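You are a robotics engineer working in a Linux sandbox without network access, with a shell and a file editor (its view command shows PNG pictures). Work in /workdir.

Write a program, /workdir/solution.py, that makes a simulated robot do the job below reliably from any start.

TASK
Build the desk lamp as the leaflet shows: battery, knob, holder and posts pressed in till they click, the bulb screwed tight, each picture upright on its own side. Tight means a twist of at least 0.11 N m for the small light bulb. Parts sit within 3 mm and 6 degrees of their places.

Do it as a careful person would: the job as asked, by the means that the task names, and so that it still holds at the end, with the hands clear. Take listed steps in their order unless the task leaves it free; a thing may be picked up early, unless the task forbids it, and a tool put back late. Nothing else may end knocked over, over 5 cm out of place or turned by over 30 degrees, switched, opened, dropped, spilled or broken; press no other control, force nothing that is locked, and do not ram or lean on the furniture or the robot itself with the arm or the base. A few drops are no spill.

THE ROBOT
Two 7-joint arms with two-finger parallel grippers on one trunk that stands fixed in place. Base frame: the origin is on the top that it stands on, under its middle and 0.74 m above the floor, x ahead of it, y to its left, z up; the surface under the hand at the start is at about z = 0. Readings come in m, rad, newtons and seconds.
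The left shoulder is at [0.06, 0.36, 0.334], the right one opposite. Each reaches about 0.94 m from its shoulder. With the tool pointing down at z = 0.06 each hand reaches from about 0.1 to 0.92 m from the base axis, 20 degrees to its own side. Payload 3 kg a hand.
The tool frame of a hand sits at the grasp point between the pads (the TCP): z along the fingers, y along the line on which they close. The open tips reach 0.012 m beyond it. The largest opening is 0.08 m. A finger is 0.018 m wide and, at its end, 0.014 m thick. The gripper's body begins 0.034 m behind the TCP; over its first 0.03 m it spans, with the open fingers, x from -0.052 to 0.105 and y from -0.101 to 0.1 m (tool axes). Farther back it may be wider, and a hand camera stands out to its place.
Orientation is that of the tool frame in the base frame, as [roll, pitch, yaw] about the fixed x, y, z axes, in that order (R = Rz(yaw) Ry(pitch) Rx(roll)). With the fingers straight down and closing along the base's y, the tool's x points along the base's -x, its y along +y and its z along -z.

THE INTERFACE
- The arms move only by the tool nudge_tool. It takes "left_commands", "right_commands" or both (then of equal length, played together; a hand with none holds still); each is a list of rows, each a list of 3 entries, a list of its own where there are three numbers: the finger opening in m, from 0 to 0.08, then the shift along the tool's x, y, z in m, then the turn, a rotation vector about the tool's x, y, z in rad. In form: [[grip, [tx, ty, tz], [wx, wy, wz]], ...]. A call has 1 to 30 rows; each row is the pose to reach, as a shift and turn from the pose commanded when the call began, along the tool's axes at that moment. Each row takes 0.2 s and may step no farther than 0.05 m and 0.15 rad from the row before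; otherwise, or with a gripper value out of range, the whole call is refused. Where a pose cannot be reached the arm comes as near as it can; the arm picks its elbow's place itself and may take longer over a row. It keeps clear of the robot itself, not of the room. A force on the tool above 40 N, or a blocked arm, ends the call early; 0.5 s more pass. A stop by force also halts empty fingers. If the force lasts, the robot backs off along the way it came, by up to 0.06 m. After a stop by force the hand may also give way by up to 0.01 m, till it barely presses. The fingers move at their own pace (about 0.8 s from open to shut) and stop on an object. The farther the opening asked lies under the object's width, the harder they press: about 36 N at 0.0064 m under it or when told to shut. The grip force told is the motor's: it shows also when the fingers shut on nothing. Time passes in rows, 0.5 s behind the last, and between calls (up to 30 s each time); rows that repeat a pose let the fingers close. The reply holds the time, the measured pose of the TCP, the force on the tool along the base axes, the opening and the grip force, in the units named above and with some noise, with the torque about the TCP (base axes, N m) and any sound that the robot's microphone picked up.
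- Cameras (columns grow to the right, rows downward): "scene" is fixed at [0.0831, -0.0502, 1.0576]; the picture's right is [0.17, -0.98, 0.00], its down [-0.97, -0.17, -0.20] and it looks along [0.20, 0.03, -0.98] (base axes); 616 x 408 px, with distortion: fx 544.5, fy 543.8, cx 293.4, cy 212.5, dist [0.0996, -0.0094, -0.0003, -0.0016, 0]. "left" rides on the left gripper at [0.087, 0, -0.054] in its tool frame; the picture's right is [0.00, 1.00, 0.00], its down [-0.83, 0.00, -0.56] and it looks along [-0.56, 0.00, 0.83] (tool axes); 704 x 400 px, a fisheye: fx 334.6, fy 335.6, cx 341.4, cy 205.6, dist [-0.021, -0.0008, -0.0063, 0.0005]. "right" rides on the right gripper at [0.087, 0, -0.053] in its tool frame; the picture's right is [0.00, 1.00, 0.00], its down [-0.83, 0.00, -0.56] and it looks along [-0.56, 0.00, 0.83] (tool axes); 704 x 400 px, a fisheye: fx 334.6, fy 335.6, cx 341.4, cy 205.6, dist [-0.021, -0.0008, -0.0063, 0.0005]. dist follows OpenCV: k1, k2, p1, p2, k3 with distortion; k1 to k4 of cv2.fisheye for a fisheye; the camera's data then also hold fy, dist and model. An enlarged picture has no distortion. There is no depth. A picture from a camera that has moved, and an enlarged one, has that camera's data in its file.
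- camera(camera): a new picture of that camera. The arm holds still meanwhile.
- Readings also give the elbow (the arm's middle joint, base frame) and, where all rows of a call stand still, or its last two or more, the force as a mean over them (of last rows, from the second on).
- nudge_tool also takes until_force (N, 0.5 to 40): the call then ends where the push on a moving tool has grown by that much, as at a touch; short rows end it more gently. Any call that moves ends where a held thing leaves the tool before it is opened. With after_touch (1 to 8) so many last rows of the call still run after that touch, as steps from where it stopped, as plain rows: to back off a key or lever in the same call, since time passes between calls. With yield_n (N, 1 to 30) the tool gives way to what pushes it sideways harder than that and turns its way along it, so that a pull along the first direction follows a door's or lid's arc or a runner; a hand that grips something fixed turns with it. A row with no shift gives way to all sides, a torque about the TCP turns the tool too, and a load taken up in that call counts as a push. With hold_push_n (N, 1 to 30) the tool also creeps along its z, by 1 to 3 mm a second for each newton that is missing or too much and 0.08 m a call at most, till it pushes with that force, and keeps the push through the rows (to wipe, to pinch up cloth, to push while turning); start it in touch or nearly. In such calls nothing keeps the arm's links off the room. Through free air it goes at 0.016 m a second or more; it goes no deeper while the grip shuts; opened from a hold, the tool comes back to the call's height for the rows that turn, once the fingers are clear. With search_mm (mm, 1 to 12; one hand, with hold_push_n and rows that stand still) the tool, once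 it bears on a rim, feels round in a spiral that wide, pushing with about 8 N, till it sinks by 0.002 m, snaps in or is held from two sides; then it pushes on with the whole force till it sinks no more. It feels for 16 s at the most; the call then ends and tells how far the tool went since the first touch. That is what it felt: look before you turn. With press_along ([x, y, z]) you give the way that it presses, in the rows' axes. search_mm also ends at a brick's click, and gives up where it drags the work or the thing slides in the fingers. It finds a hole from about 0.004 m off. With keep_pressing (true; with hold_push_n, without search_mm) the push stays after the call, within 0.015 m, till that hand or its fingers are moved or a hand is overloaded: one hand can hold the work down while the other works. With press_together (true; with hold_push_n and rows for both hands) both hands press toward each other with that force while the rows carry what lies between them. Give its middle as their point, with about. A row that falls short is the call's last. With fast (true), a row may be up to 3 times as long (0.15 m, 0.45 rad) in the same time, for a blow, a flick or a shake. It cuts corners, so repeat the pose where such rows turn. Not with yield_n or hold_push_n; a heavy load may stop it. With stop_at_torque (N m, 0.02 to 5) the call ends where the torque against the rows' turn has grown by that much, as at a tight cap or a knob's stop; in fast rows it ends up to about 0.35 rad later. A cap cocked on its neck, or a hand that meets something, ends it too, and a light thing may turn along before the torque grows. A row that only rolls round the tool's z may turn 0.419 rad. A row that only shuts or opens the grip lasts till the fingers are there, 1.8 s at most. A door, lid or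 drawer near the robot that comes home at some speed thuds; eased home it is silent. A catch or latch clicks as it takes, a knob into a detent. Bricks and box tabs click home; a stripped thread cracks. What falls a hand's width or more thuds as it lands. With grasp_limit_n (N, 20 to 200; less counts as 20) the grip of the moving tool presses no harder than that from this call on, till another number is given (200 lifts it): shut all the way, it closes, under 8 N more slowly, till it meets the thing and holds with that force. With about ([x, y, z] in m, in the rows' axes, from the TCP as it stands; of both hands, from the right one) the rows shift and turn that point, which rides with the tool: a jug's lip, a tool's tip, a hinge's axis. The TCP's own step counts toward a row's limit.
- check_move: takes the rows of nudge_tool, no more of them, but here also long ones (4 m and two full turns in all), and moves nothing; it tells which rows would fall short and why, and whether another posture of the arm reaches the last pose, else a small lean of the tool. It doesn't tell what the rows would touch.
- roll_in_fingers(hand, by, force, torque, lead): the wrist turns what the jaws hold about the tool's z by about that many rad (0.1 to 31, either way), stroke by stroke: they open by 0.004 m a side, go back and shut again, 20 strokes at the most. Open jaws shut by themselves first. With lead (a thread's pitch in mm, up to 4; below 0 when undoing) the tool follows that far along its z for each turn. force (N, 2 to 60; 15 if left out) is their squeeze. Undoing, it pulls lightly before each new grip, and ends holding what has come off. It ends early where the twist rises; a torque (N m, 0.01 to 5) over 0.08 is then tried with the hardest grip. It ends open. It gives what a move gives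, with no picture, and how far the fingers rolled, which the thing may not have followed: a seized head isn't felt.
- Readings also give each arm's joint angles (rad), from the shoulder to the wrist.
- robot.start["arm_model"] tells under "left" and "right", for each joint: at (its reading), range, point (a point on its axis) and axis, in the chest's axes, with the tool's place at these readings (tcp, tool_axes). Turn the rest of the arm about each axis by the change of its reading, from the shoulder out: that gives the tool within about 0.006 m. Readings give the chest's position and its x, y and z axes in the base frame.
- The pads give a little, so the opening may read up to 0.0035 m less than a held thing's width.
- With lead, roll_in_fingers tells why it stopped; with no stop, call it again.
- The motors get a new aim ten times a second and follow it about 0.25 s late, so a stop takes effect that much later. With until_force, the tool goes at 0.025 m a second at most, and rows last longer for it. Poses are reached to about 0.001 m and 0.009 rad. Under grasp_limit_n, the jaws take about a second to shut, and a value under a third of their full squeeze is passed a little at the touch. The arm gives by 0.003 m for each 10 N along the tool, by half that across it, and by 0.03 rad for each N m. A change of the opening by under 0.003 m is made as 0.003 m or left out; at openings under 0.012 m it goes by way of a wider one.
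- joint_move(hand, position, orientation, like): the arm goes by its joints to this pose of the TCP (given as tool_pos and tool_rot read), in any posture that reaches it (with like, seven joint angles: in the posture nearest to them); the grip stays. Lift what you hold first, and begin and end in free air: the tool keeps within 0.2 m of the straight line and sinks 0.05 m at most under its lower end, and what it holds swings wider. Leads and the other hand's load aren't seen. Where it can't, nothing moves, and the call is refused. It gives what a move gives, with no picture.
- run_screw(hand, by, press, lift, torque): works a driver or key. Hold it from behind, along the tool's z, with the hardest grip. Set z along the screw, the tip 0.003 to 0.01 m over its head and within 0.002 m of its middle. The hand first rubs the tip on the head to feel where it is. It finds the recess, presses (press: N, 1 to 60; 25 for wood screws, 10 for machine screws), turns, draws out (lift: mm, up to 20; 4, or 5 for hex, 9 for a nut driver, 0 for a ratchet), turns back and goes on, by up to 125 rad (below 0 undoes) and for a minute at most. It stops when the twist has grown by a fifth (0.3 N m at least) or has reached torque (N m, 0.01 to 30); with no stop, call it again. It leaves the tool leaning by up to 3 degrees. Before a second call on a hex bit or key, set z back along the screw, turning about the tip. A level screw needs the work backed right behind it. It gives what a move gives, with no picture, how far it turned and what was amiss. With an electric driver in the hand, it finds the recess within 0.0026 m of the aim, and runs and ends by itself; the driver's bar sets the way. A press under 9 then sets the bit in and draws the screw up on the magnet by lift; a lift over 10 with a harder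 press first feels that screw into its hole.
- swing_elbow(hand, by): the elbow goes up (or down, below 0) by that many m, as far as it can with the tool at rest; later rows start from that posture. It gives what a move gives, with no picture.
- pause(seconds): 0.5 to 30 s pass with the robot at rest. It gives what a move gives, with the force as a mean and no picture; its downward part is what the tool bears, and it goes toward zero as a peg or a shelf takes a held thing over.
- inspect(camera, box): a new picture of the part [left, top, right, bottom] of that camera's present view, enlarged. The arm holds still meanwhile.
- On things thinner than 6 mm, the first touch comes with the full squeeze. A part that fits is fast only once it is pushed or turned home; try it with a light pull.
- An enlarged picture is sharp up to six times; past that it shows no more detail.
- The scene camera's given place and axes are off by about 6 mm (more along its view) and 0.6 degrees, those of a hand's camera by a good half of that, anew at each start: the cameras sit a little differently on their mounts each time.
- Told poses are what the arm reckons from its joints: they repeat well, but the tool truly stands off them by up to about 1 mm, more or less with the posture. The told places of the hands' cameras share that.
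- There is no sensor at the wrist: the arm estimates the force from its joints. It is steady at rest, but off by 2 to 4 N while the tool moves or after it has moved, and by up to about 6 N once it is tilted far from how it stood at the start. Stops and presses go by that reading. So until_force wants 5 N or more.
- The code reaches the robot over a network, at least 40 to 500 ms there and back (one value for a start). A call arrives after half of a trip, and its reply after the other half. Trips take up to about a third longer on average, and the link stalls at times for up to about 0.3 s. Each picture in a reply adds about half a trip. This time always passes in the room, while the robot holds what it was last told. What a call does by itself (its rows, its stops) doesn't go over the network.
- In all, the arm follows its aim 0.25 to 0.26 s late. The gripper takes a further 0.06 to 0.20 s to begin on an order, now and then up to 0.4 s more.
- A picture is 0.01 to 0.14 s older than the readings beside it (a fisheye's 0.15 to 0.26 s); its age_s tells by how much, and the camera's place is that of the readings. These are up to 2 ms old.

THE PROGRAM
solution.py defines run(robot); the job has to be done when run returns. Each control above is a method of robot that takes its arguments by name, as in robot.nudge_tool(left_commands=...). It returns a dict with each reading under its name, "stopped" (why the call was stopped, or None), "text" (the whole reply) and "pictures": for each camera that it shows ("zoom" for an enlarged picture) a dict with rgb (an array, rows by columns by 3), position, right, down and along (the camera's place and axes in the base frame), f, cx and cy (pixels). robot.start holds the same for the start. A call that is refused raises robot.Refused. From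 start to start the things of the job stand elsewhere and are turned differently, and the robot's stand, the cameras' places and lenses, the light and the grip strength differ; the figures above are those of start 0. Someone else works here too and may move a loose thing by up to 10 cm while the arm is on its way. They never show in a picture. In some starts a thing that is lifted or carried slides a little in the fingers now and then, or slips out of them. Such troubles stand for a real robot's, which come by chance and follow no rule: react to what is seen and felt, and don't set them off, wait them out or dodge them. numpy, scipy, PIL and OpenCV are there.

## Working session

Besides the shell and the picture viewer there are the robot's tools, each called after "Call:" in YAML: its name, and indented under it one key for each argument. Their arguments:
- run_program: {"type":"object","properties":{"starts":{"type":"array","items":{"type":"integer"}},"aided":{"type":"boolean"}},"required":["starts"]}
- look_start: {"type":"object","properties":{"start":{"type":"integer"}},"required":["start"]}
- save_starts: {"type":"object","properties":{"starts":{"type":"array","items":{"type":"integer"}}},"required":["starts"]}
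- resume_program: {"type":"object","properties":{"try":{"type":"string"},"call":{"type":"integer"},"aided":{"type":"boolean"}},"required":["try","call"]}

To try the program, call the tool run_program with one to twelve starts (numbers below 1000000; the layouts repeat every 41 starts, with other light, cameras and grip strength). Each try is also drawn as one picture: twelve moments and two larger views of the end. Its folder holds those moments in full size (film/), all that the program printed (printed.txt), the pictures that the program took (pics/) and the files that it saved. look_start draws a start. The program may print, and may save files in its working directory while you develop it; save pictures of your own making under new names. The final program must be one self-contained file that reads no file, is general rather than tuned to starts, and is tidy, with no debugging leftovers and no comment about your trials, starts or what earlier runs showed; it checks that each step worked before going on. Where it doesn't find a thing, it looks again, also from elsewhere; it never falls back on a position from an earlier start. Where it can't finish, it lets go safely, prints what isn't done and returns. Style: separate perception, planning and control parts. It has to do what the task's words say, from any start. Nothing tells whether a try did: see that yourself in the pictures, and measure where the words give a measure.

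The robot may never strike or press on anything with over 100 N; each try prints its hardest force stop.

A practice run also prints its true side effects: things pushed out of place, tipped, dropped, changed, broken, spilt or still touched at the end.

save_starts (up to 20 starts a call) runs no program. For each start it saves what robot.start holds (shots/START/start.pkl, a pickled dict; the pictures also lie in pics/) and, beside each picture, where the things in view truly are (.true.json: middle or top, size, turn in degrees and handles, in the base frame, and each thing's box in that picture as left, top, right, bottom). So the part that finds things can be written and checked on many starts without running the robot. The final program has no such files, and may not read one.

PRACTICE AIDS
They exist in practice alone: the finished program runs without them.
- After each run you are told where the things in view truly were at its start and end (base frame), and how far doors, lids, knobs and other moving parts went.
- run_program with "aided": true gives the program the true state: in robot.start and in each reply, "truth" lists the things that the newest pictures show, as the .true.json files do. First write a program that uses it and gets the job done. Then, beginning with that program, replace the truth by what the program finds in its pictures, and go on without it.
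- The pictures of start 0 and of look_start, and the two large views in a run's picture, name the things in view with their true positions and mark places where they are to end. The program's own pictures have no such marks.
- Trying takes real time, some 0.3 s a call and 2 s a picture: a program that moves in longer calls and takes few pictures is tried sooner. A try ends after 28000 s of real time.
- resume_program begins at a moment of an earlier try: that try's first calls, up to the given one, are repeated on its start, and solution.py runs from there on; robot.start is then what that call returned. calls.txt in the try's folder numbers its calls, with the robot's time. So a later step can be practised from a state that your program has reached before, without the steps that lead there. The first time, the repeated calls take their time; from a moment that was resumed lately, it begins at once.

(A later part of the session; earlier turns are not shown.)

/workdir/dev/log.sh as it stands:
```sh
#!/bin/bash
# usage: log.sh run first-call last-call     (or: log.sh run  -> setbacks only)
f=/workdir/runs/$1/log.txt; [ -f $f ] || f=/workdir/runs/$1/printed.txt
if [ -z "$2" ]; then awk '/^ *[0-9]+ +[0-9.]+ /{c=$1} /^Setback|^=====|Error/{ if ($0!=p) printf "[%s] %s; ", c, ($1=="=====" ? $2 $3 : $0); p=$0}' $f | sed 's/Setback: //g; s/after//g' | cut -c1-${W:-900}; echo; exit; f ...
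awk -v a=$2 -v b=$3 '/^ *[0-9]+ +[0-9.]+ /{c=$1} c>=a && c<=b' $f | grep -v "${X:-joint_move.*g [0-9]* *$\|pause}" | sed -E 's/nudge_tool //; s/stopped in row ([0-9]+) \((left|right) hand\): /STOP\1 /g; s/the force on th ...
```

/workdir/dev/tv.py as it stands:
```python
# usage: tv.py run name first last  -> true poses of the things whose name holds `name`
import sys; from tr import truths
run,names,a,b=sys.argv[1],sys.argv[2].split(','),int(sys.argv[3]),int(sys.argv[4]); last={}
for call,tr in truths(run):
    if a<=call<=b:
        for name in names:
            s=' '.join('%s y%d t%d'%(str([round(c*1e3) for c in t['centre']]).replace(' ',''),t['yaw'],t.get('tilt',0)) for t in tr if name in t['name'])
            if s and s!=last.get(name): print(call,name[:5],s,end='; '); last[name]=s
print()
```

```bash
cd /workdir/dev; cat dw.py | head -60; python3 dw.py 028_start0 "12 14 15 19 20 23 26 29" 4 400; grep -A14 -- "--- 125 " ../runs/028_start0/texts.txt | cut -c1-600 | tail -3;  W=200 ./log.sh 028_start0 490 548
```

```text
import pickle,json,sys,time,glob
for _f in ['p0_geo','p1_shapes','p2_kit','p3_vision','p4_find','p5_plan','p6_moves']: exec(open(f'/workdir/dev/{_f}.py').read())
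np.set_printoptions(precision=2,suppress=True,linewidth=170)
def _shape(n): return Shape(*[globals()[t](p/MM,c,tr) for t,p,c,tr in n]) if isinstance(n,list) else PANELS[n] if n in PANELS else globals()[n]
def state(path):
    st=pickle.load(open(path,'rb')); C={h:Chain(st['start'],h) for h in HANDS}; W=World([c.shoulder for c in C.values()])
    for n,(s,p) in st['things'].items(): W.put(n,Thing(_shape(s),p),st['carriers'][n])
    W.right_wall=st['wall']; return W,Tactics(Planner(W,C))
def plot(W,balls=None,f='/workdir/tmp/a.png',k=800):
    im=np.full((int(.9*k),int(1.3*k),3),255,'u1'); px=lambda p:np.c_[(.65-p[:,1])*k,(.82-p[:,0])*k].astype(np.int32)
    for P,b in W.boxes()[2:]:
        c=apply(P,b); cv2.polylines(im,[cv2.convexHull(px(c))],True,(0,0,0) if c[:,2].max()>.05 else (0,140,0),1)
    for n,t in W.things.items(): cv2.putText(im,n,tuple(px(t.middle[None])[0].tolist()),0,.35,(200,0,0))
    if balls is not None:
        for b in balls: cv2.circle(im,tuple(px(b[None,:3])[0].tolist()),int(b[3]*k),(0,0,255),1)
    if f: cv2.imwrite(f,im)
    return im
PART={p.name:p for p in STEPS}
def fits(run):
    out=[]
    with open(f'/workdir/runs/{run}/fits.pkl','rb') as f:
        while True:
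            try: out.append(pickle.load(f))
            except EOFError: return {o['n']:o for o in out}
def fview(o):
    return View(dict(rgb=cv2.imdecode(o['jpg'],1),f=o['f'],cx=o['c'][0],cy=o['c'][1]),o['cam'],o['balance'],[Thing(_shape(n),p) for n,p in o['hands']])
def fblock(o): return [Thing(_shape(n),p) for n,p in o['blockers']]
def G(im,gam=.55): return (255*(im[...,::-1]/255.)**gam).astype('u1')
def draw(v,items,im=None):
    im=G(v.rgb).copy() if im is None else im
    for shape,pose,b in items:
        L=outline(v,shape,inv(v.pose)@pose,b,500)
        for p,r in zip(L.pixels,L.rim): cv2.circle(im,tuple((p*16).round().astype(int)),14,(0,255,255) if r else (255,0,255),-1,cv2.LINE_AA,4)
    return im
def tile(ims,cols,w=None):
    if w: ims=[cv2.resize(i,(w,int(w*i.shape[0]/i.shape[1])),interpolation=cv2.INTER_AREA) for i in ims]
    H=max(i.shape[0] for i in ims); Wd=max(i.shape[1] for i in ims); ims=[np.pad(i,((0,H-i.shape[0]),(0,Wd-i.shape[1]),(0,0))) for i in ims]
    while len(ims)%cols: ims.append(ims[0]*0)
    cv2.imwrite('/workdir/tmp/a.png',np.vstack([np.hstack(ims[i:i+cols]) for i in range(0,len(ims),cols)]))
def show(run,ns,cols=3,w=520):
    F=fits(run); ims=[]
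    for n in ns:
        o=F[n]; v=fview(o); im=draw(v,[(_shape(o['shape']),o['pose'],fblock(o))]); cv2.putText(im,'%d %s %.2f'%(n,o['who'],o['match']),(8,28),0,.9,(255,255,255),2); ims.append(im)
    tile(ims,cols,w)
if __name__=='__main__' and len(sys.argv)>2 and sys.argv[0].endswith('dw.py'): show(sys.argv[1],eval(sys.argv[2]),*map(int,sys.argv[3:]))
right_tool_rot: [3.138, -0.002, -3.142]
right_force: [0.8, 1.5, 0.6]
right_mean force: [0.72, 1.43, 0.43]
 490 856.5 press_home left [333.3 -50.5 56.5] F [-1.1 3.3 4.8] Mz 0.18 w 0.0 g 28 rows 7 [3.11 0.6 13.4 -0. -0. -0. ] {'uf': 32.0} STOP7 force
 491 857.8 press_home left [333. -50.9 105.9] F [-1.2 2. 0.5] Mz -0.04 w 0.0 g 28 rows 3 [-10.57 -0.6 -48.8 -0. -0. -0. ] 
 492 859.1 press_home left [333.1 -51. 105.9] F [-1.3 2.1 0.4] Mz -0.04 w 40.0 g 0 rows 1 [0. 0. 0. -0. -0. -0.] 
 fit 72 (call 494) locate BASE match 0.80 moved [0.18 -0.2 -0.0 -0.6 1.4 0.3]
 fit 73 (call 495) confirm BATTERY match 0.40 moved [-0.2 -0.08 2.6 -0.9 6.3 9.0]
Setback: the battery stands proud
 496 863.2 travel left [332.8 -51.9 206.2] F [-0.4 2.5 1.6] Mz 0.16 w 40.0 g 0 rows 4 [-21.14 -1.2 -97.7 -0. -0. -0. ] 
 500 876.5 travel right [343. -47.8 97.1] F [-0.4 0.5 0.5] Mz 0.11 w 60.1 g 0 rows 5 [-21.01 -0.0 118.1 -0. 0. 0. ] {'uf': 10.0} 
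 501 877.4 pick right [343. -47.8 97.2] F [-0.3 0.4 0.4] Mz 0.12 w 60.1 g 0 rows 1 [-0. -0. 0. -0. 0. 0.] 
 fit 74 (call 503) locate BATTERY match 0.37 moved [1.47 0.9 -0.0 -0.0 0.1 0.9]
 505 881.0 close_on right [342.1 -50. 71.6] F [0.2 0.2 2.6] Mz 0.02 w 38.0 g 0 rows 2 [-1.82 -0.6 25.1 2.5 0.0 1.2] {'uf': 8.0} 
 507 884.2 close_on right [338.1 -54.8 37.4] F [0.2 1.2 1.5] Mz 0.11 w 38.0 g 0 rows 2 [0.4 -0.07 34.7 2.5 0.0 1.2] {'uf': 8.0} 
 508 885.3 close_on right [338.3 -54.8 37.8] F [0.4 0.8 1.8] Mz 0.12 w 28.6 g 36 rows 1 [-0. 0. 0. -0. 0. -0.] 
 510 887.6 let_go right [338.3 -54.8 37.7] F [0.2 0.9 1.1] Mz 0.12 w 37.7 g 0 rows 1 [-0. 0. 0. -0. 0. -0.] 
 511 888.8 let_go right [344.3 -46.9 96.8] F [0.5 -0.3 -1. ] Mz 0.10 w 37.7 g 0 rows 3 [0. 0. -60. -0. 0. -0.] 
Setback: the battery didn't come to lie between the fingers
 512 890.4 travel right [343.8 -46.5 216.5] F [0.7 0.9 -1.9] Mz 0.03 w 37.7 g 0 rows 4 [21.02 0.1 -118.1 -0. 0. -0. ] 
 528 939.5 travel left [318. -23.9 164.4] F [-2.8 3.6 3.9] Mz 0.29 w 40.0 g 0 rows 2 [-2. 0.33 39.9 -0. 0. 0. ] {'uf': 10.0} 
 fit 75 (call 530) berth BATTERY match 0.54 moved [-2.02 -2.4 -0.2 -14.8 50.3 -41.5]
 531 942.2 travel left [317.3 -23.8 204.5] F [0.2 2.7 -0.3] Mz -0.29 w 40.0 g 0 rows 2 [2. -0.33 -39.9 -0. 0. 0. ] 
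 534 953.3 travel left [335. -52.3 80.8] F [-0.4 2. 4.6] Mz 0.26 w 40.0 g 0 rows 5 [27.06 1.0 116.9 -0. 0. -0. ] {'uf': 10.0} 
 536 955.3 return_to left [336.1 -55. 104.2] F [0.4 2.1 1.8] Mz -0.05 w 40.0 g 0 rows 1 [-2.99 1.5 -22.8 14.4 5.3 28.2] 
 fit 76 (call 538) locate BASE match 0.79 moved [-0.2 0.37 0.0 0.3 1.5 -0.6]
 539 957.8 press_home left [335.9 -46.3 90.3] F [-0.3 1.1 1.5] Mz 0.00 w 40.0 g 0 rows 1 [-2.72 -6.1 14.1 -0.4 1.9 -1.9] 
 540 959.1 press_home left [335.9 -46.3 90.3] F [-0.3 1.1 1.6] Mz 0.00 w 0.0 g 28 rows 1 [-0. -0. 0. -0. 0. -0.] 
 542 962.7 press_home left [335.6 -46.4 56.2] F [-1.3 2.5 5.6] Mz 0.17 w 0.0 g 28 rows 2 [8.94 0.7 40.5 -0.4 1.9 -1.9] {'uf': 8.0} STOP2 force
 543 964.4 draw_back left [332.7 -50.5 56.1] F [0.9 2.8 4.9] Mz 0.10 w 0.0 g 28 rows 5 [-0.07 4.8 -0.0 -0. 0. 0. ] 
 545 967.6 press_home left [333.1 -50.7 56.1] F [-0.1 3.6 4.4] Mz 0.01 w 0.0 g 28 rows 7 [2.71 0.1 13.6 -2. -0. -0. ] {'uf': 32.0} STOP7 force
 546 968.9 press_home left [332.3 -50.4 105.1] F [0.1 1.8 1. ] Mz -0.02 w 0.0 g 28 rows 3 [-10.77 -0.5 -48.8 -0. 0. -0. ] 
 547 970.1 press_home left [332.3 -50.4 105.5] F [-1.3 2.5 1.5] Mz 0.01 w 40.0 g 0 rows 1 [-0. 0. 0. -0. 0. -0.] 
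 fit 77 (call 549) locate BASE match 0.78 moved [0.13 -0.2 -0.1 -0.4 1.3 -0.5 ]
 fit 78 (call 550) confirm BATTERY match 0.35 moved [-0.46 -0.2 1.8 -0.0 0.4 3.2]
===== knob after call 550 cpu 201 real 989Traceback (most recent call last):
  File "/workdir/dev/dw.py", line 45, in <module>
    if __name__=='__main__' and len(sys.argv)>2 and sys.argv[0].endswith('dw.py'): show(sys.argv[1],eval(sys.argv[2]),*map(int,sys.argv[3:]))
                                                                                                    ~~~~^^^^^^^^^^^^^
  File "<string>", line 1
    12 14 15 19 20 23 26 29
       ^^
SyntaxError: invalid syntax
```

View /workdir/tmp/a.png

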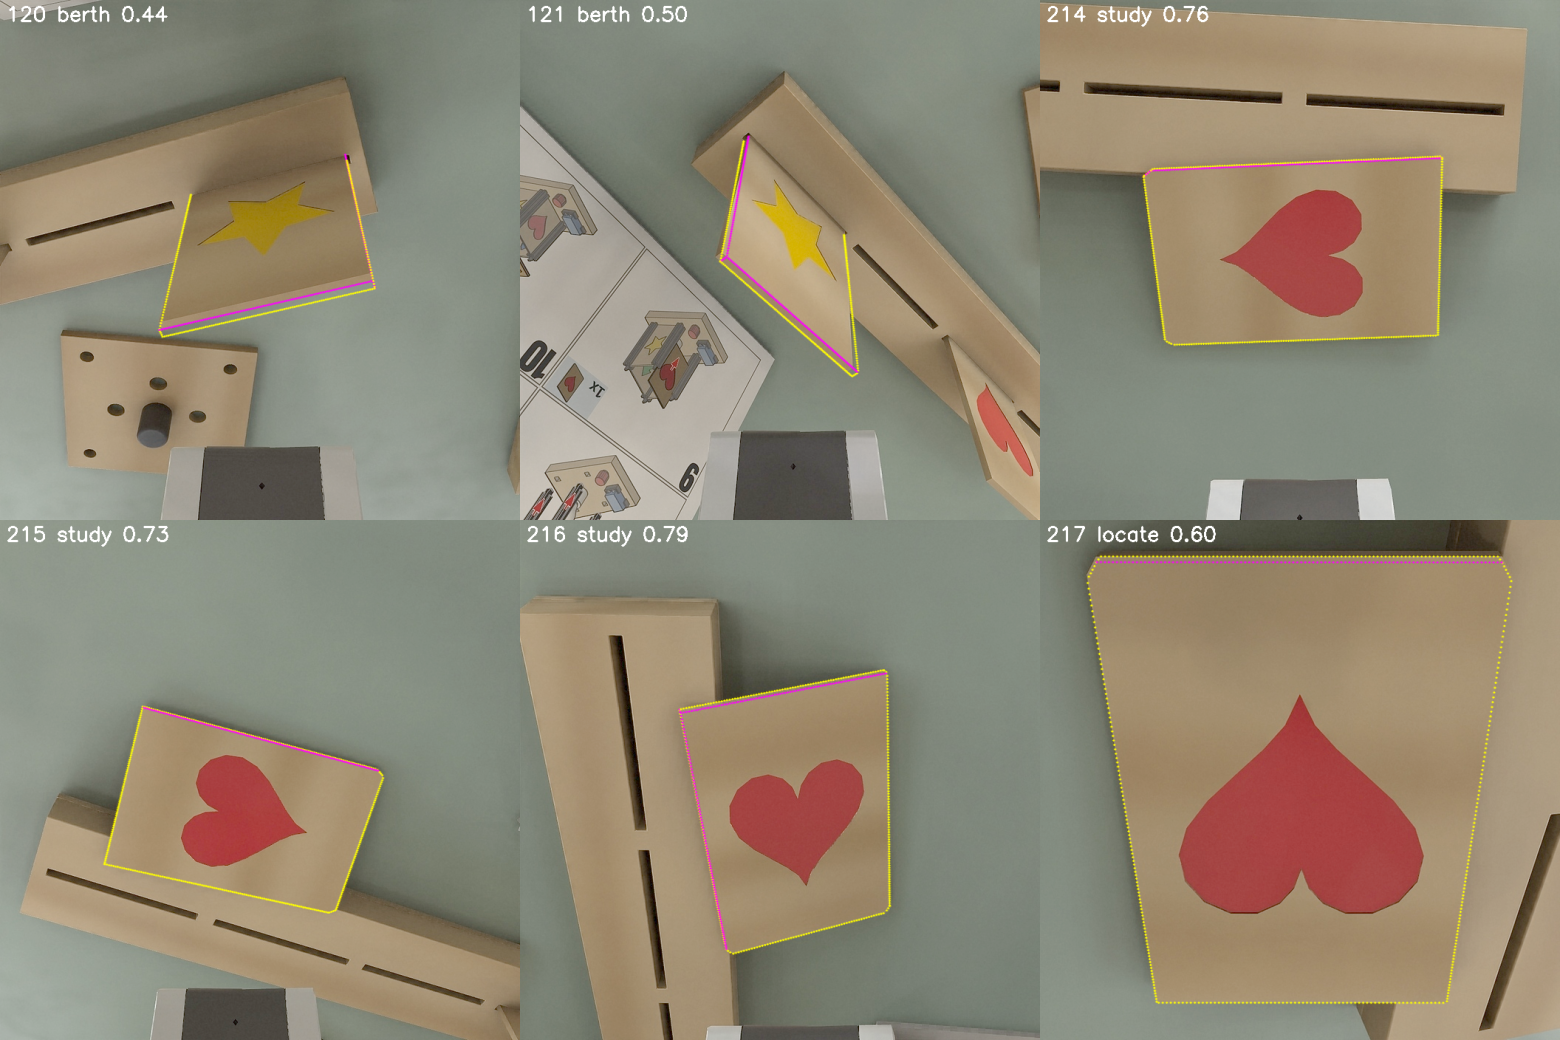

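```bash
cd /workdir/dev; python3 dw.py 028_start0 "[12,14,15,19,20,23,29,30,74,75,78,13]" 4 400; grep -A30 -- "--- 125 " ../runs/028_start0/texts.txt | cut -c1-700 | grep -v "^right\|^left_joint\|elbow\|chest" | head -14
```

```text
--- 125 nudge_tool
clock: 232.7
left_tool_pos: [0.3367, -0.0522, 0.0436]
left_tool_rot: [-3.128, 0.223, -0.647]
left_force: [0.7, 11.1, 11.8]
left_mean force: [-0.77, 2.93, 10.25]
left_torque: [-0.27, -0.02, 0.05]
left_grip_width: 0.0476
left_grasp_force: 36.0
left joints allow a turn about the tool's z of: [1.396, -5.585]
the left tool went since the first touch: [0.0031, 0.001, -0.0028]
--- 126 pause
clock: 233.9
left_tool_pos: [0.3367, -0.0522, 0.0436]
```

View /workdir/tmp/a.png

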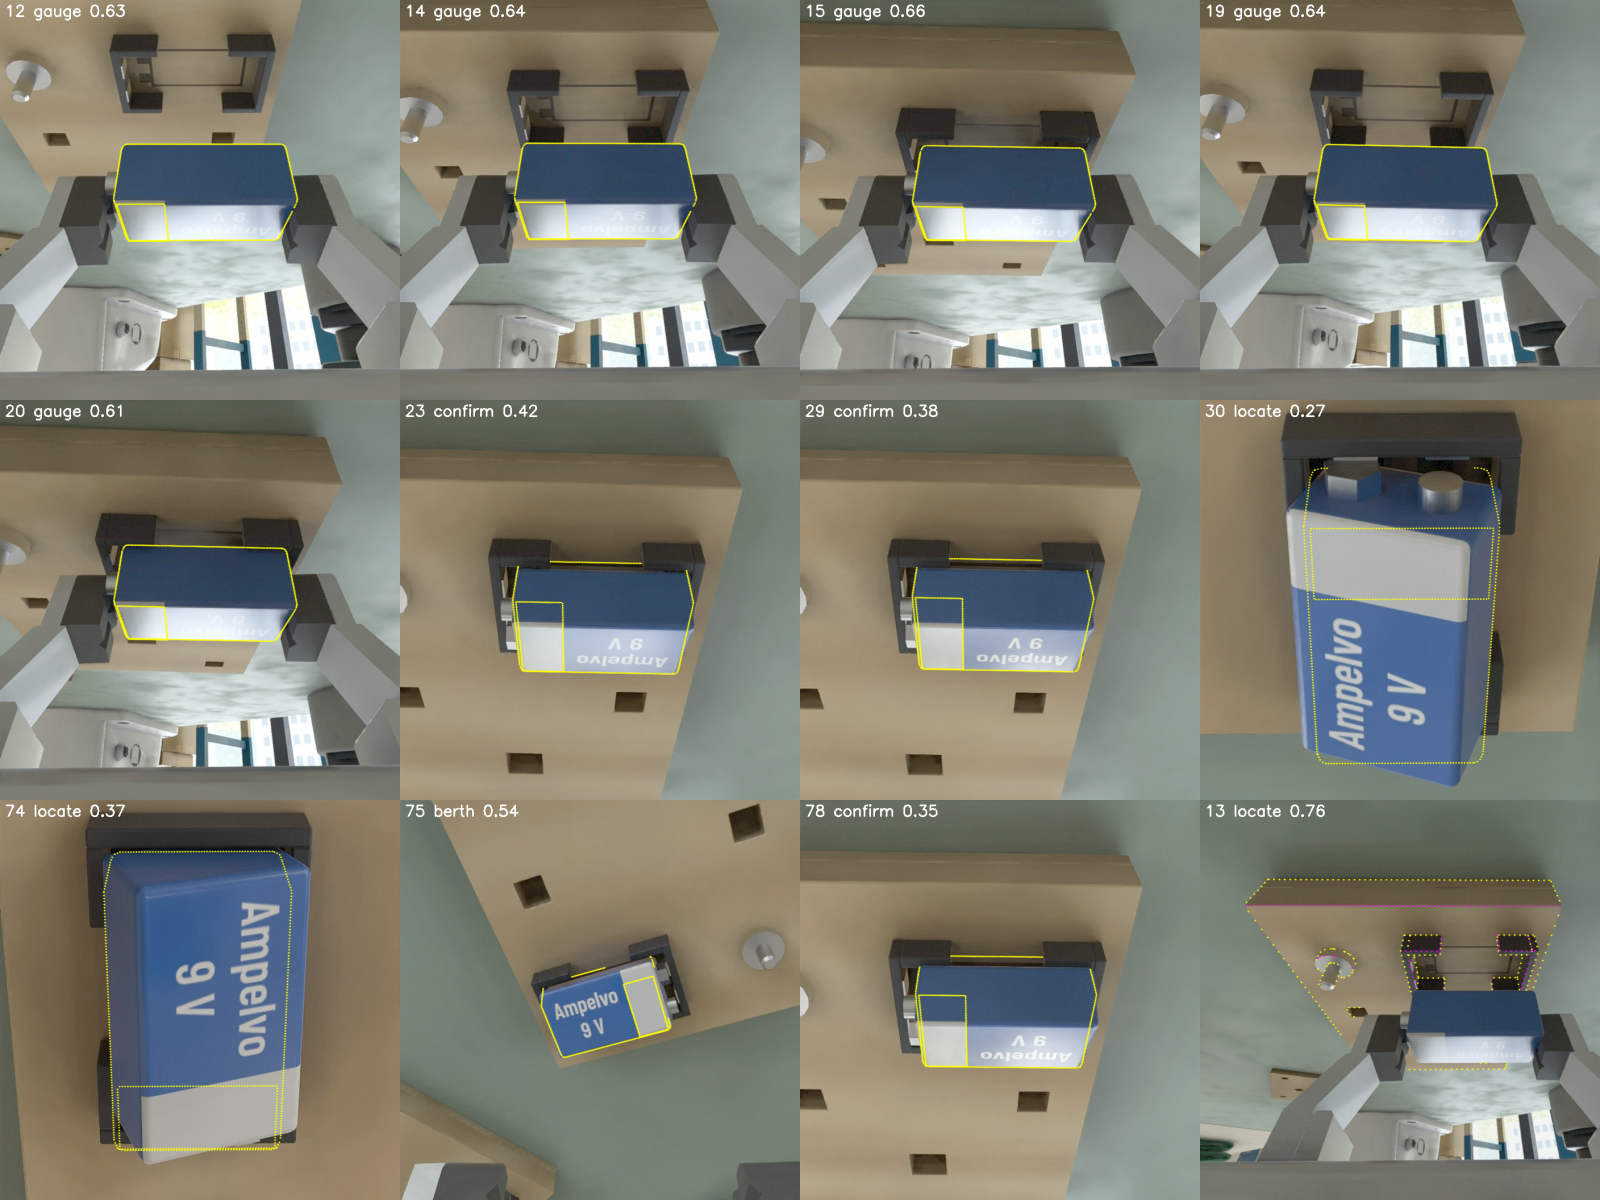

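```bash
cd /workdir/dev; for r in 027_start2 027_start6 027_start7 027_start8 027_start10 027_start11 028_start0 028_start9 028_start12 028_start13 028_start14 028_start15 028_start16 028_start17 028_start18 028_start19; do echo "== $r"; awk '/===== battery/{p=1} /===== knob/{p=0} p' ../runs/$r/log.txt | grep -E "home_in|lower|insert|let_go|press_home.*32|Setback" | grep -v pause | awk '/home_in/{h=$0; next} {if(h){print h; h=""} print}' | sed -E 's/nudge_tool //; s/stopped in row ([0-9]+) \((left|right) hand\): /STOP\1 /g; s/ +/ /g; s/\[ /[/g; s/rows [0-9]+ \[[^]]*\]//; s/Mz [-0-9.]+//; s/\{.until_force.: /uf/; s/\{.hold_push.*/SEARCH/; s/^ ?[0-9]+ [0-9.]+ //' | cut -c1-130 | head -7; done
```

```text
== 027_start2
home_in left [440.7 38.5 45.4] F [0.6 0.6 -1.1]  w 26.0 g 34  
lower left [440.5 38.6 44.3] F [1. 1.2 -0.8]  w 26.0 g 32  uf8.0} STOP5 force
insert left [439.7 34.8 38.7] F [0.4 -1.5 2.6]  w 26.2 g 33  uf32.0} STOP14 force
insert left [439.4 36.6 49.8] F [-0.5 0. -1.6]  w 26.2 g 33  
Setback: the battery didn't go in
home_in left [439.5 36. 41.2] F [0.2 1.8 -2.4]  w 26.0 g 33  
lower left [439.9 35.4 37.4] F [1.4 0.2 4.1]  w 26.0 g 33  uf8.0} 
== 027_start6
home_in right [440. 123.6 44. ] F [0.1 0.7 0.1]  w 25.9 g 35  
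lower right [440.2 124.2 41.3] F [-0.3 1.2 2. ]  w 25.9 g 36  uf8.0} STOP6 force
insert right [442.4 124. 33.9] F [-1.5 -2.2 1.6]  w 25.9 g 35  uf32.0} {'heard': 'snap'} STOP14 force
let_go right [442.4 124. 33.9] F [-0.9 -0.6 0.6]  w 36.7 g 0  
let_go right [442.1 123.8 93.8] F [-0.4 -0.6 -0.5]  w 36.7 g 0  
== 027_start7
home_in right [297.6 17.1 44.7] F [0.1 -0.2 -0.7]  w 26.1 g 25  
lower right [297.2 17.2 42.6] F [-0.9 -1.3 0.8]  w 26.1 g 25  uf8.0} STOP6 force
insert right [297.3 16.9 32. ] F [-0.2 -5.3 29.4]  w 26.1 g 25  uf32.0} {'heard': 'snap'} 
let_go right [297.5 16.6 32. ] F [1. 0.4 0.6]  w 36.9 g 0  
let_go right [297.9 16.2 91.2] F [-0.6 -0.1 -0.7]  w 36.9 g 0  
== 027_start8
home_in left [348.7 24.4 45. ] F [-0.3 0.1 -1.4]  w 25.8 g 36  
lower left [348.3 25. 43.8] F [-1.1 -0.8 -1.7]  w 25.8 g 36  uf8.0} STOP4 force
insert left [349.3 26.5 33.7] F [0.7 1.1 1.4]  w 25.8 g 35  uf32.0} {'heard': 'snap'} STOP15 force
let_go left [349.4 26.4 33.7] F [1.3 0.6 0.9]  w 36.8 g 0  
let_go left [348.7 27.2 94. ] F [-0.4 -0.1 -0.6]  w 36.8 g 0  
== 027_start10
home_in right [364.5 64. 44.4] F [1.5 -1.8 -0.8]  w 25.9 g 39  
lower right [364.9 64.5 41.8] F [-0.2 -1.3 2.2]  w 25.9 g 39  uf8.0} STOP6 force
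insert right [364.9 65.2 34.3] F [0. -1.1 1. ]  w 25.9 g 39  uf32.0} {'heard': 'snap'} STOP14 force
let_go right [365.1 65.4 34.3] F [1.4 0.2 -1.6]  w 36.6 g 0  
let_go right [365.2 64.9 94.4] F [0.1 0.8 -1.3]  w 36.6 g 0  
== 027_start11
home_in left [342.4 -27.9 44.6] F [-0.6 -0.1 0.1]  w 25.8 g 44  
lower left [342.8 -28.4 41.1] F [-0.7 0.5 1.6]  w 25.8 g 44  uf8.0} STOP8 force
insert left [341.6 -30.6 34.1] F [0.8 0.3 2.3]  w 25.8 g 44  uf32.0} {'heard': 'snap'} STOP14 force
let_go left [341.6 -30.5 34.1] F [0.5 -0.2 0.9]  w 36.7 g 0  
let_go left [340.5 -30.4 93.7] F [0.8 0.6 0.4]  w 36.7 g 0  
== 028_start0
home_in left [335.9 -51.6 48.4] F [-1.6 1.5 2.3]  w 47.6 g 36  
lower left [335.5 -52. 46.5] F [-1.7 1.7 1.8]  w 47.6 g 36  uf8.0} STOP6 force
insert left [335.4 -53.5 46.1] F [-1.5 2.6 3. ]  w 47.6 g 36  uf19.2} STOP7 force
insert left [333.4 -52.6 57. ] F [-1.9 5.2 0.4]  w 47.6 g 36  
Setback: the battery didn't go in
home_in left [333.8 -52.9 47.1] F [0.1 3.2 3.4]  w 47.6 g 36  
lower left [333.4 -53.3 46.3] F [-0.4 2.6 3.8]  w 47.6 g 36  uf8.0} STOP5 force
== 028_start9
home_in right [136.2 -72.7 45.7] F [0.6 -1.2 -1.8]  w 26.1 g 27  
lower right [136.6 -71.6 41.6] F [0.3 0.1 2. ]  w 26.1 g 27  uf8.0} STOP7 force
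insert right [135.3 -70.9 33.7] F [-0.5 0.1 1.3]  w 26.1 g 26  uf32.0} {'heard': 'snap'} STOP13 force
let_go right [135.9 -69.6 33.9] F [0.8 2.7 1.2]  w 37.1 g 0  
let_go right [135.7 -70.4 93.6] F [0.5 0.2 -1.7]  w 37.1 g 0  
== 028_start12
home_in right [298.1 45.9 44.2] F [-1.2 1.2 0.9]  w 25.8 g 29  
lower right [298.1 46.3 40.5] F [-1.1 -1.9 2.8]  w 25.8 g 30  uf8.0} STOP7 force
insert right [297.2 48.9 32.6] F [-1.7 -0.2 3.2]  w 25.8 g 29  uf32.0} {'heard': 'snap'} STOP14 force
let_go right [297.4 48.8 32.6] F [-0.3 0.8 1.4]  w 37.1 g 0  
let_go right [297.9 48.9 93. ] F [-0.2 0.7 0. ]  w 37.1 g 0  
== 028_start13
home_in left [460.5 -26. 44.7] F [0.3 -0.7 -2.2]  w 25.9 g 37  
lower left [460.8 -26.7 40.7] F [-0.1 0.4 -1.7]  w 25.9 g 36  uf8.0} STOP8 force
insert left [460.4 -28.5 34.4] F [-8.6 10.2 28.4]  w 25.9 g 36  uf32.0} {'heard': 'snap'} 
let_go left [459.3 -28.1 34.7] F [-1. -0.7 -1.9]  w 36.7 g 0  
let_go left [459.4 -28. 95.2] F [-0.6 0.5 -0.4]  w 36.7 g 0  
== 028_start14
home_in left [277.7 88.3 48.9] F [-0.4 -0.1 0.8]  w 25.8 g 28  
lower left [278.1 88.7 45.6] F [-0.5 0.7 3.1]  w 25.8 g 28  uf8.0} STOP7 force
insert left [278.3 90.6 37.6] F [-0.1 -0.7 -1.3]  w 25.8 g 28  uf32.0} {'heard': 'snap'} STOP14 force
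let_go left [278. 89.8 37.5] F [-0.9 0.4 0.7]  w 36.9 g 0  
let_go left [277.4 90.1 97.4] F [-0.2 -0.9 0.9]  w 36.9 g 0  
== 028_start15
home_in right [287.8 124.7 45.1] F [-0.5 1. 0.3]  w 26.0 g 24  
lower right [288. 125. 43.5] F [0. 1.3 2. ]  w 26.0 g 24  uf8.0} STOP4 force
insert right [288.4 127.3 40.4] F [-0.1 -1.1 2.4]  w 26.0 g 24  uf32.0} STOP10 the force on the tool passed its limit at 40 N (the
insert right [287.9 127.2 51.8] F [-1.7 0.7 0.7]  w 26.0 g 24  
Setback: the battery didn't go in
home_in right [287.7 126.1 41.4] F [-0.9 1.9 -0.2]  w 26.0 g 24  
lower right [287.6 127.2 39.1] F [-1. 0.6 4.1]  w 26.0 g 24  uf8.0} STOP6 force
== 028_start16
home_in left [428.4 -40.3 44.8] F [-0.6 -2. 0.4]  w 25.9 g 26  
lower left [429.1 -40.6 43.7] F [-0.9 -1.9 1. ]  w 25.9 g 26  uf8.0} STOP5 force
insert left [429.2 -42.4 32.2] F [-4.3 6.3 25.8]  w 25.9 g 26  uf32.0} {'heard': 'snap'} 
let_go left [429.1 -42.1 32.5] F [-0.4 -1.3 1. ]  w 37.1 g 0  
let_go left [429.2 -41.7 92.4] F [-0.5 -1.1 0.1]  w 37.1 g 0  
== 028_start17
home_in left [406.6 139.5 45.5] F [-2. 5.5 1.6]  w 25.8 g 25  
lower left [407. 139.4 41.3] F [-0.9 4.7 0.8]  w 25.8 g 25  uf8.0} STOP7 force
insert left [407.8 139.5 35.5] F [-0.9 4.9 2.8]  w 26.0 g 25  uf32.0} {'heard': 'snap'} STOP13 force
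let_go left [408.7 139. 34.7] F [-1.4 4.3 2.5]  w 37.0 g 0  
let_go left [409.9 138.8 93.3] F [-0.1 3.8 0.5]  w 37.0 g 0  
== 028_start18
home_in right [243.1 113.6 47. ] F [-1.1 1.1 -0.7]  w 25.9 g 38  
lower right [244.1 114.3 45.4] F [-2. 0.4 0.2]  w 25.9 g 39  uf8.0} STOP4 force
insert right [244.4 116.6 45.2] F [-1.9 1. 0.1]  w 25.9 g 38  uf32.0} STOP9 force
insert right [244.2 115.4 56.3] F [-1.8 0.5 -2. ]  w 25.9 g 39  
Setback: the battery didn't go in
home_in right [243.5 113.6 45.7] F [0.2 0.8 -1.1]  w 25.9 g 39  
lower right [243.4 113.9 42.1] F [-0.2 1.4 -1.2]  w 25.9 g 39  uf8.0} STOP7 force
== 028_start19
home_in left [286.2 29.9 46.9] F [4. -0.5 0.2]  w 25.7 g 39  
lower left [286.3 30. 45.6] F [4.2 0.2 0.8]  w 25.7 g 39  uf8.0} STOP5 force
insert left [285.7 31.6 37.2] F [0.8 0.3 4.7]  w 25.7 g 39  uf32.0} {'heard': 'snap'} STOP14 force
let_go left [285.8 31.7 37.1] F [2. 0.9 0. ]  w 36.6 g 0  
let_go left [286.4 32.5 96.8] F [0.8 0.6 -0.7]  w 36.6 g 0  
```

```bash
cd /workdir/dev; W=180 ./log.sh 028_start17 798 912 | grep -v "travel\|home_in"; python3 tv.py 028_start17 "roof,base" 798 1081 | cut -c1-1500
```

```text
 fit 122 (call 799) locate [('Solid match 0.63 moved [-0.19 -0.2 0.1 1.0 1.3 0.0]
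 fit 123 (call 800) confirm heart match 0.90 moved [-0.09 0.3 1.1 -0.4 -9.0 0.2]
===== roof after call 800 cpu 108 real 1271
 806 1290.2 pick right [193.3 264.2 76.2] F [-0.1 -1.3 2. ] Mz 0.30 w 59.8 g 0 rows 1 [0. 0. 0. 0. 0. -0.] 
 fit 124 (call 808) locate ROOF match 0.73 moved [0.29 0.7 -1.1 -2.8 2.5 -4.1]
 809 1293.2 close_on right [189.2 271.8 50.6] F [0.3 -1.8 1.4] Mz 0.39 w 28.8 g 0 rows 2 [0.12 -0.4 26.6 -2.3 0.8 2.6] {'uf': 8.0} 
 811 1296.5 close_on right [183.4 283. 19.5] F [0.2 -2.6 5.4] Mz 0.48 w 28.8 g 0 rows 2 [-0.33 -0.1 34.8 -2.3 0.8 2.6] {'uf': 8.0} 
 812 1297.7 close_on right [183.3 283.4 19.7] F [-1.7 -3.5 8.7] Mz 0.46 w 17.0 g 24 rows 1 [-0. -0. 0. -0. 0. -0.] 
 814 1300.5 pick right [183.1 282.7 62.1] F [0.2 -0.9 -4.7] Mz 0.20 w 17.2 g 25 rows 4 [-15.31 0.1 -42.3 -0. 0. -0. ] 
 fit 125 (call 819) locate [('Solid match 0.67 moved [1.1 -0.94 -0.0 -2.3 -0.7 -2.4]
 fit 126 (call 820) gauge ROOF match 0.26 moved [-0.71 -0.0 -5.4 9.0 252.2 20.5]
 821 1311.2 line_up right [360. 60.1 177.6] F [-1. 2.4 5.3] Mz 0.20 w 16.8 g 25 rows 1 [7.18 0.7 17.9 -3.8 1.3 5.8] {'uf': 8.0} 
 fit 127 (call 823) locate [('Solid match 0.65 moved [-0.44 -0.3 0.5 7.4 -2.0 -1.4]
 fit 128 (call 824) gauge ROOF match 0.24 moved [-1.35 -0.0 -5.6 14.5 251.8 17.7 ]
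 825 1314.7 line_up right [359.8 59.3 176.3] F [-0.7 -1.6 1.5] Mz 0.10 w 16.8 g 25 rows 1 [1.64 2.7 9.2 6.0 4.7 0.2] {'uf': 8.0} STOP1 force
 826 1315.5 line_up right [359.5 59. 196.9] F [-0.9 -1.9 0.3] Mz 0.10 w 16.8 g 25 rows 1 [-6.91 -0.0 -18.7 -0. -0. 0. ] 
Setback: the roof met something over its seat
 fit 129 (call 832) locate [('Solid match 0.67 moved [1.14 -0.8 0.1 0.6 1.9 -28.2]
 fit 130 (call 833) gauge ROOF match 0.11 moved [4.44 0. 13.3 0.6 38.0 2.4]
 834 1328.9 line_up right [360.7 55.5 177.7] F [-1.4 -4.5 5.8] Mz 0.32 w 16.8 g 25 rows 1 [6.23 -0.3 18.1 12.2 0.7 26.3] {'uf': 8.0} 
 fit 131 (call 836) locate [('Solid match 0.70 moved [0.58 -0.2 0.1 -1.2 0.1 1.9]
 fit 132 (call 837) gauge ROOF match 0.16 moved [0.48 -0.2 11.3 161.7 15. 435.0]
 838 1332.6 line_up right [361.1 57.4 172.7] F [0.5 -1.6 -0.5] Mz 0.37 w 16.8 g 25 rows 1 [2.17 1.7 9.3 -0.5 0.5 1.2 ] {'uf': 8.0} STOP1 force
 839 1333.4 line_up right [360.6 57.7 192.3] F [1.6 -1.3 -0.8] Mz 0.17 w 16.8 g 25 rows 1 [-6.9 -0.03 -18.7 -0. 0. 0. ] 
Setback: the roof met something over its seat
 fit 133 (call 844) locate [('Solid match 0.67 moved [0.03 1.6 0.1 0.2 0.9 -3.2 ]
 fit 134 (call 845) gauge ROOF match 0.13 moved [4.09 0. 12.6 4.9 -35.5 1.6]
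 846 1344.2 line_up right [361.1 59.6 175.9] F [1.4 -1.5 1.8] Mz 0.41 w 16.8 g 25 rows 1 [5.26 0.1 18.7 -2.2 -1.3 6.0] {'uf': 8.0} 
 fit 135 (call 848) locate [('Solid match 0.67 moved [0.03 -0.2 0. -0.0 1.2 0.2]
 fit 136 (call 849) gauge ROOF match 0.16 moved [-0.25 -0.3 12.0 161.2 -10.9 434.9]
 850 1347.7 line_up right [362.3 58.7 170.6] F [3.4 -3.1 7.1] Mz 0.34 w 16.8 g 25 rows 1 [2.91 0.3 7.3 2.1 -1.0 -3.4] {'uf': 8.0} 
 859 1359.9 lower right [361.8 58.6 162.5] F [-0.4 -2.5 3.3] Mz 0.33 w 17.0 g 25 rows 10 [4.52 -0.0 12.1 0. -0. -0. ] {'uf': 8.0} STOP7 force
 861 1361.8 relax right [361.8 58.6 162.5] F [-0.5 -2.8 2.8] Mz 0.33 w 17.0 g 25 rows 1 [-0. 0. 0. -0.71 -0.0 -1.8] 
 fit 137 (call 863) gauge ROOF match 0.20 moved [-0.57 -0.3 12.0 206.2 196.1 418.7]
 864 1364.7 insert right [361.8 58.4 171.5] F [-0.7 -2. -1.3] Mz 0.12 w 17.0 g 25 rows 1 [-3.35 -0.0 -8.8 -0. 0. -0. ] 
Setback: the roof didn't go in
 fit 138 (call 883) locate [('Solid match 0.69 moved [0.4 0.68 0.2 0.9 -0.3 -6.2]
 fit 139 (call 884) gauge ROOF match 0.12 moved [0.74 -0.2 0.3 135.6 -69.1 404.8]
 885 1413.6 line_up right [361. 59.2 176.2] F [0. -1. 0.1] Mz 0.23 w 16.8 g 25 rows 1 [6.98 0.1 17.7 -3.4 1.9 1.6 ] {'uf': 8.0} 
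 fit 140 (call 887) locate [('Solid match 0.70 moved [-0.15 0.2 0.3 0.8 -0.4 2.3]
 fit 141 (call 888) gauge ROOF match 0.13 moved [-0.09 -0.2 -0.0 124.9 -151.0 433.7 ]
 889 1417.0 line_up right [360.8 58.4 168.2] F [-1. 0.4 1.6] Mz 0.26 w 16.8 g 25 rows 1 [2.36 -0.2 7.5 2.9 -0.1 5.0] {'uf': 8.0} 
 898 1428.5 lower right [360.6 58.6 164.2] F [-2.9 1. 1.2] Mz 0.21 w 16.8 g 25 rows 10 [4.51 -0.0 12.1 -0. 0. -0. ] {'uf': 8.0} STOP4 force
 899 1445.5 insert right [361.6 58.4 158.8] F [-2.1 -1.9 9. ] Mz 0.42 w 17.0 g 25 rows 5 [-0. 0. 0. 0. 0. 0.] {'hold_push_n': 12.0, 'search_mm': 2.5, 'press_along': [0.343837008562
 901 1447.6 relax right [361.5 58.6 158.7] F [-2.1 -2. 9.2] Mz 0.51 w 17.0 g 25 rows 1 [0.13 0.0 0.0 -0. -0. 0. ] 
 fit 142 (call 903) gauge ROOF match 0.17 moved [-3.95 0.1 14.2 -4.1 186.3 -4.3]
 904 1450.5 insert right [360.1 57.8 168.3] F [-1.1 -2.1 -0.8] Mz 0.23 w 17.0 g 25 rows 1 [-4.79 -0.0 -12.6 -0. -0. 0. ] 
Setback: the roof didn't go in
 fit 143 (call 910) locate [('Solid match 0.22 moved [0.34 -0.6 -0.1 0.8 1.4 0.6]
Setback: the base isn't where it was
798 roof [184,282,12] y89 t0; 798 base [369,87,18] y163 t0; 811 roof [184,283,12] y89 t0; 812 roof [183,283,12] y89 t0; 814 roof [183,282,54] y87 t18; 815 roof [185,280,214] y78 t49; 816 roof [362,60,205] y152 t48; 817 roof [362,60,186] y152 t48; 818 roof [362,59,186] y152 t48; 819 roof [362,60,186] y152 t48; 820 roof [362,59,186] y152 t48; 821 roof [363,61,168] y152 t48; 821 base [368,87,18] y163 t1; 825 roof [363,60,167] y148 t49; 825 base [370,85,18] y161 t0; 826 roof [363,60,188] y149 t49; 827 roof [363,60,208] y148 t49; 828 roof [386,37,202] y30 t75; 829 roof [357,57,206] y-32 t48; 830 roof [357,57,186] y-32 t48; 834 roof [357,55,169] y-33 t49; 838 roof [357,56,165] y-40 t54; 838 base [371,87,18] y161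 t0; 839 roof [357,57,184] y-40 t54; 840 roof [357,57,205] y-40 t54; 841 roof [361,55,207] y50 t54; 842 roof [361,54,187] y50 t54; 846 roof [361,56,168] y50 t54; 847 base [370,87,18] y161 t0; 850 roof [363,55,163] y50 t54; 851 roof [363,55,163] y51 t54; 852 roof [362,55,163] y50 t54; 853 roof [363,55,162] y51 t54; 856 roof [362,55,162] y51 t54; 857 roof [362,54,162] y51 t53; 859 roof [363,52,161] y53 t50; 864 roof [363,52,170] y52 t50; 865 roof [363,52,210] y52 t50; 866 roof [336,-194,394] y-78 t67; 867 roof [323,-342,471] y-66 t71; 868 roof [323,-342,471] y-65 t71; 872 roof [323,-341,471] y-65 t71; 873 roof [323,-342,471] y-65 t71; 875 roof [323,-341,471] y-65 t71; 878 roof [323,-342,471] y-66 t71; 879 roof [439,-188,356] y39 t91; 880 roof [360,65,214] y-128 t50; 881 roof [
```

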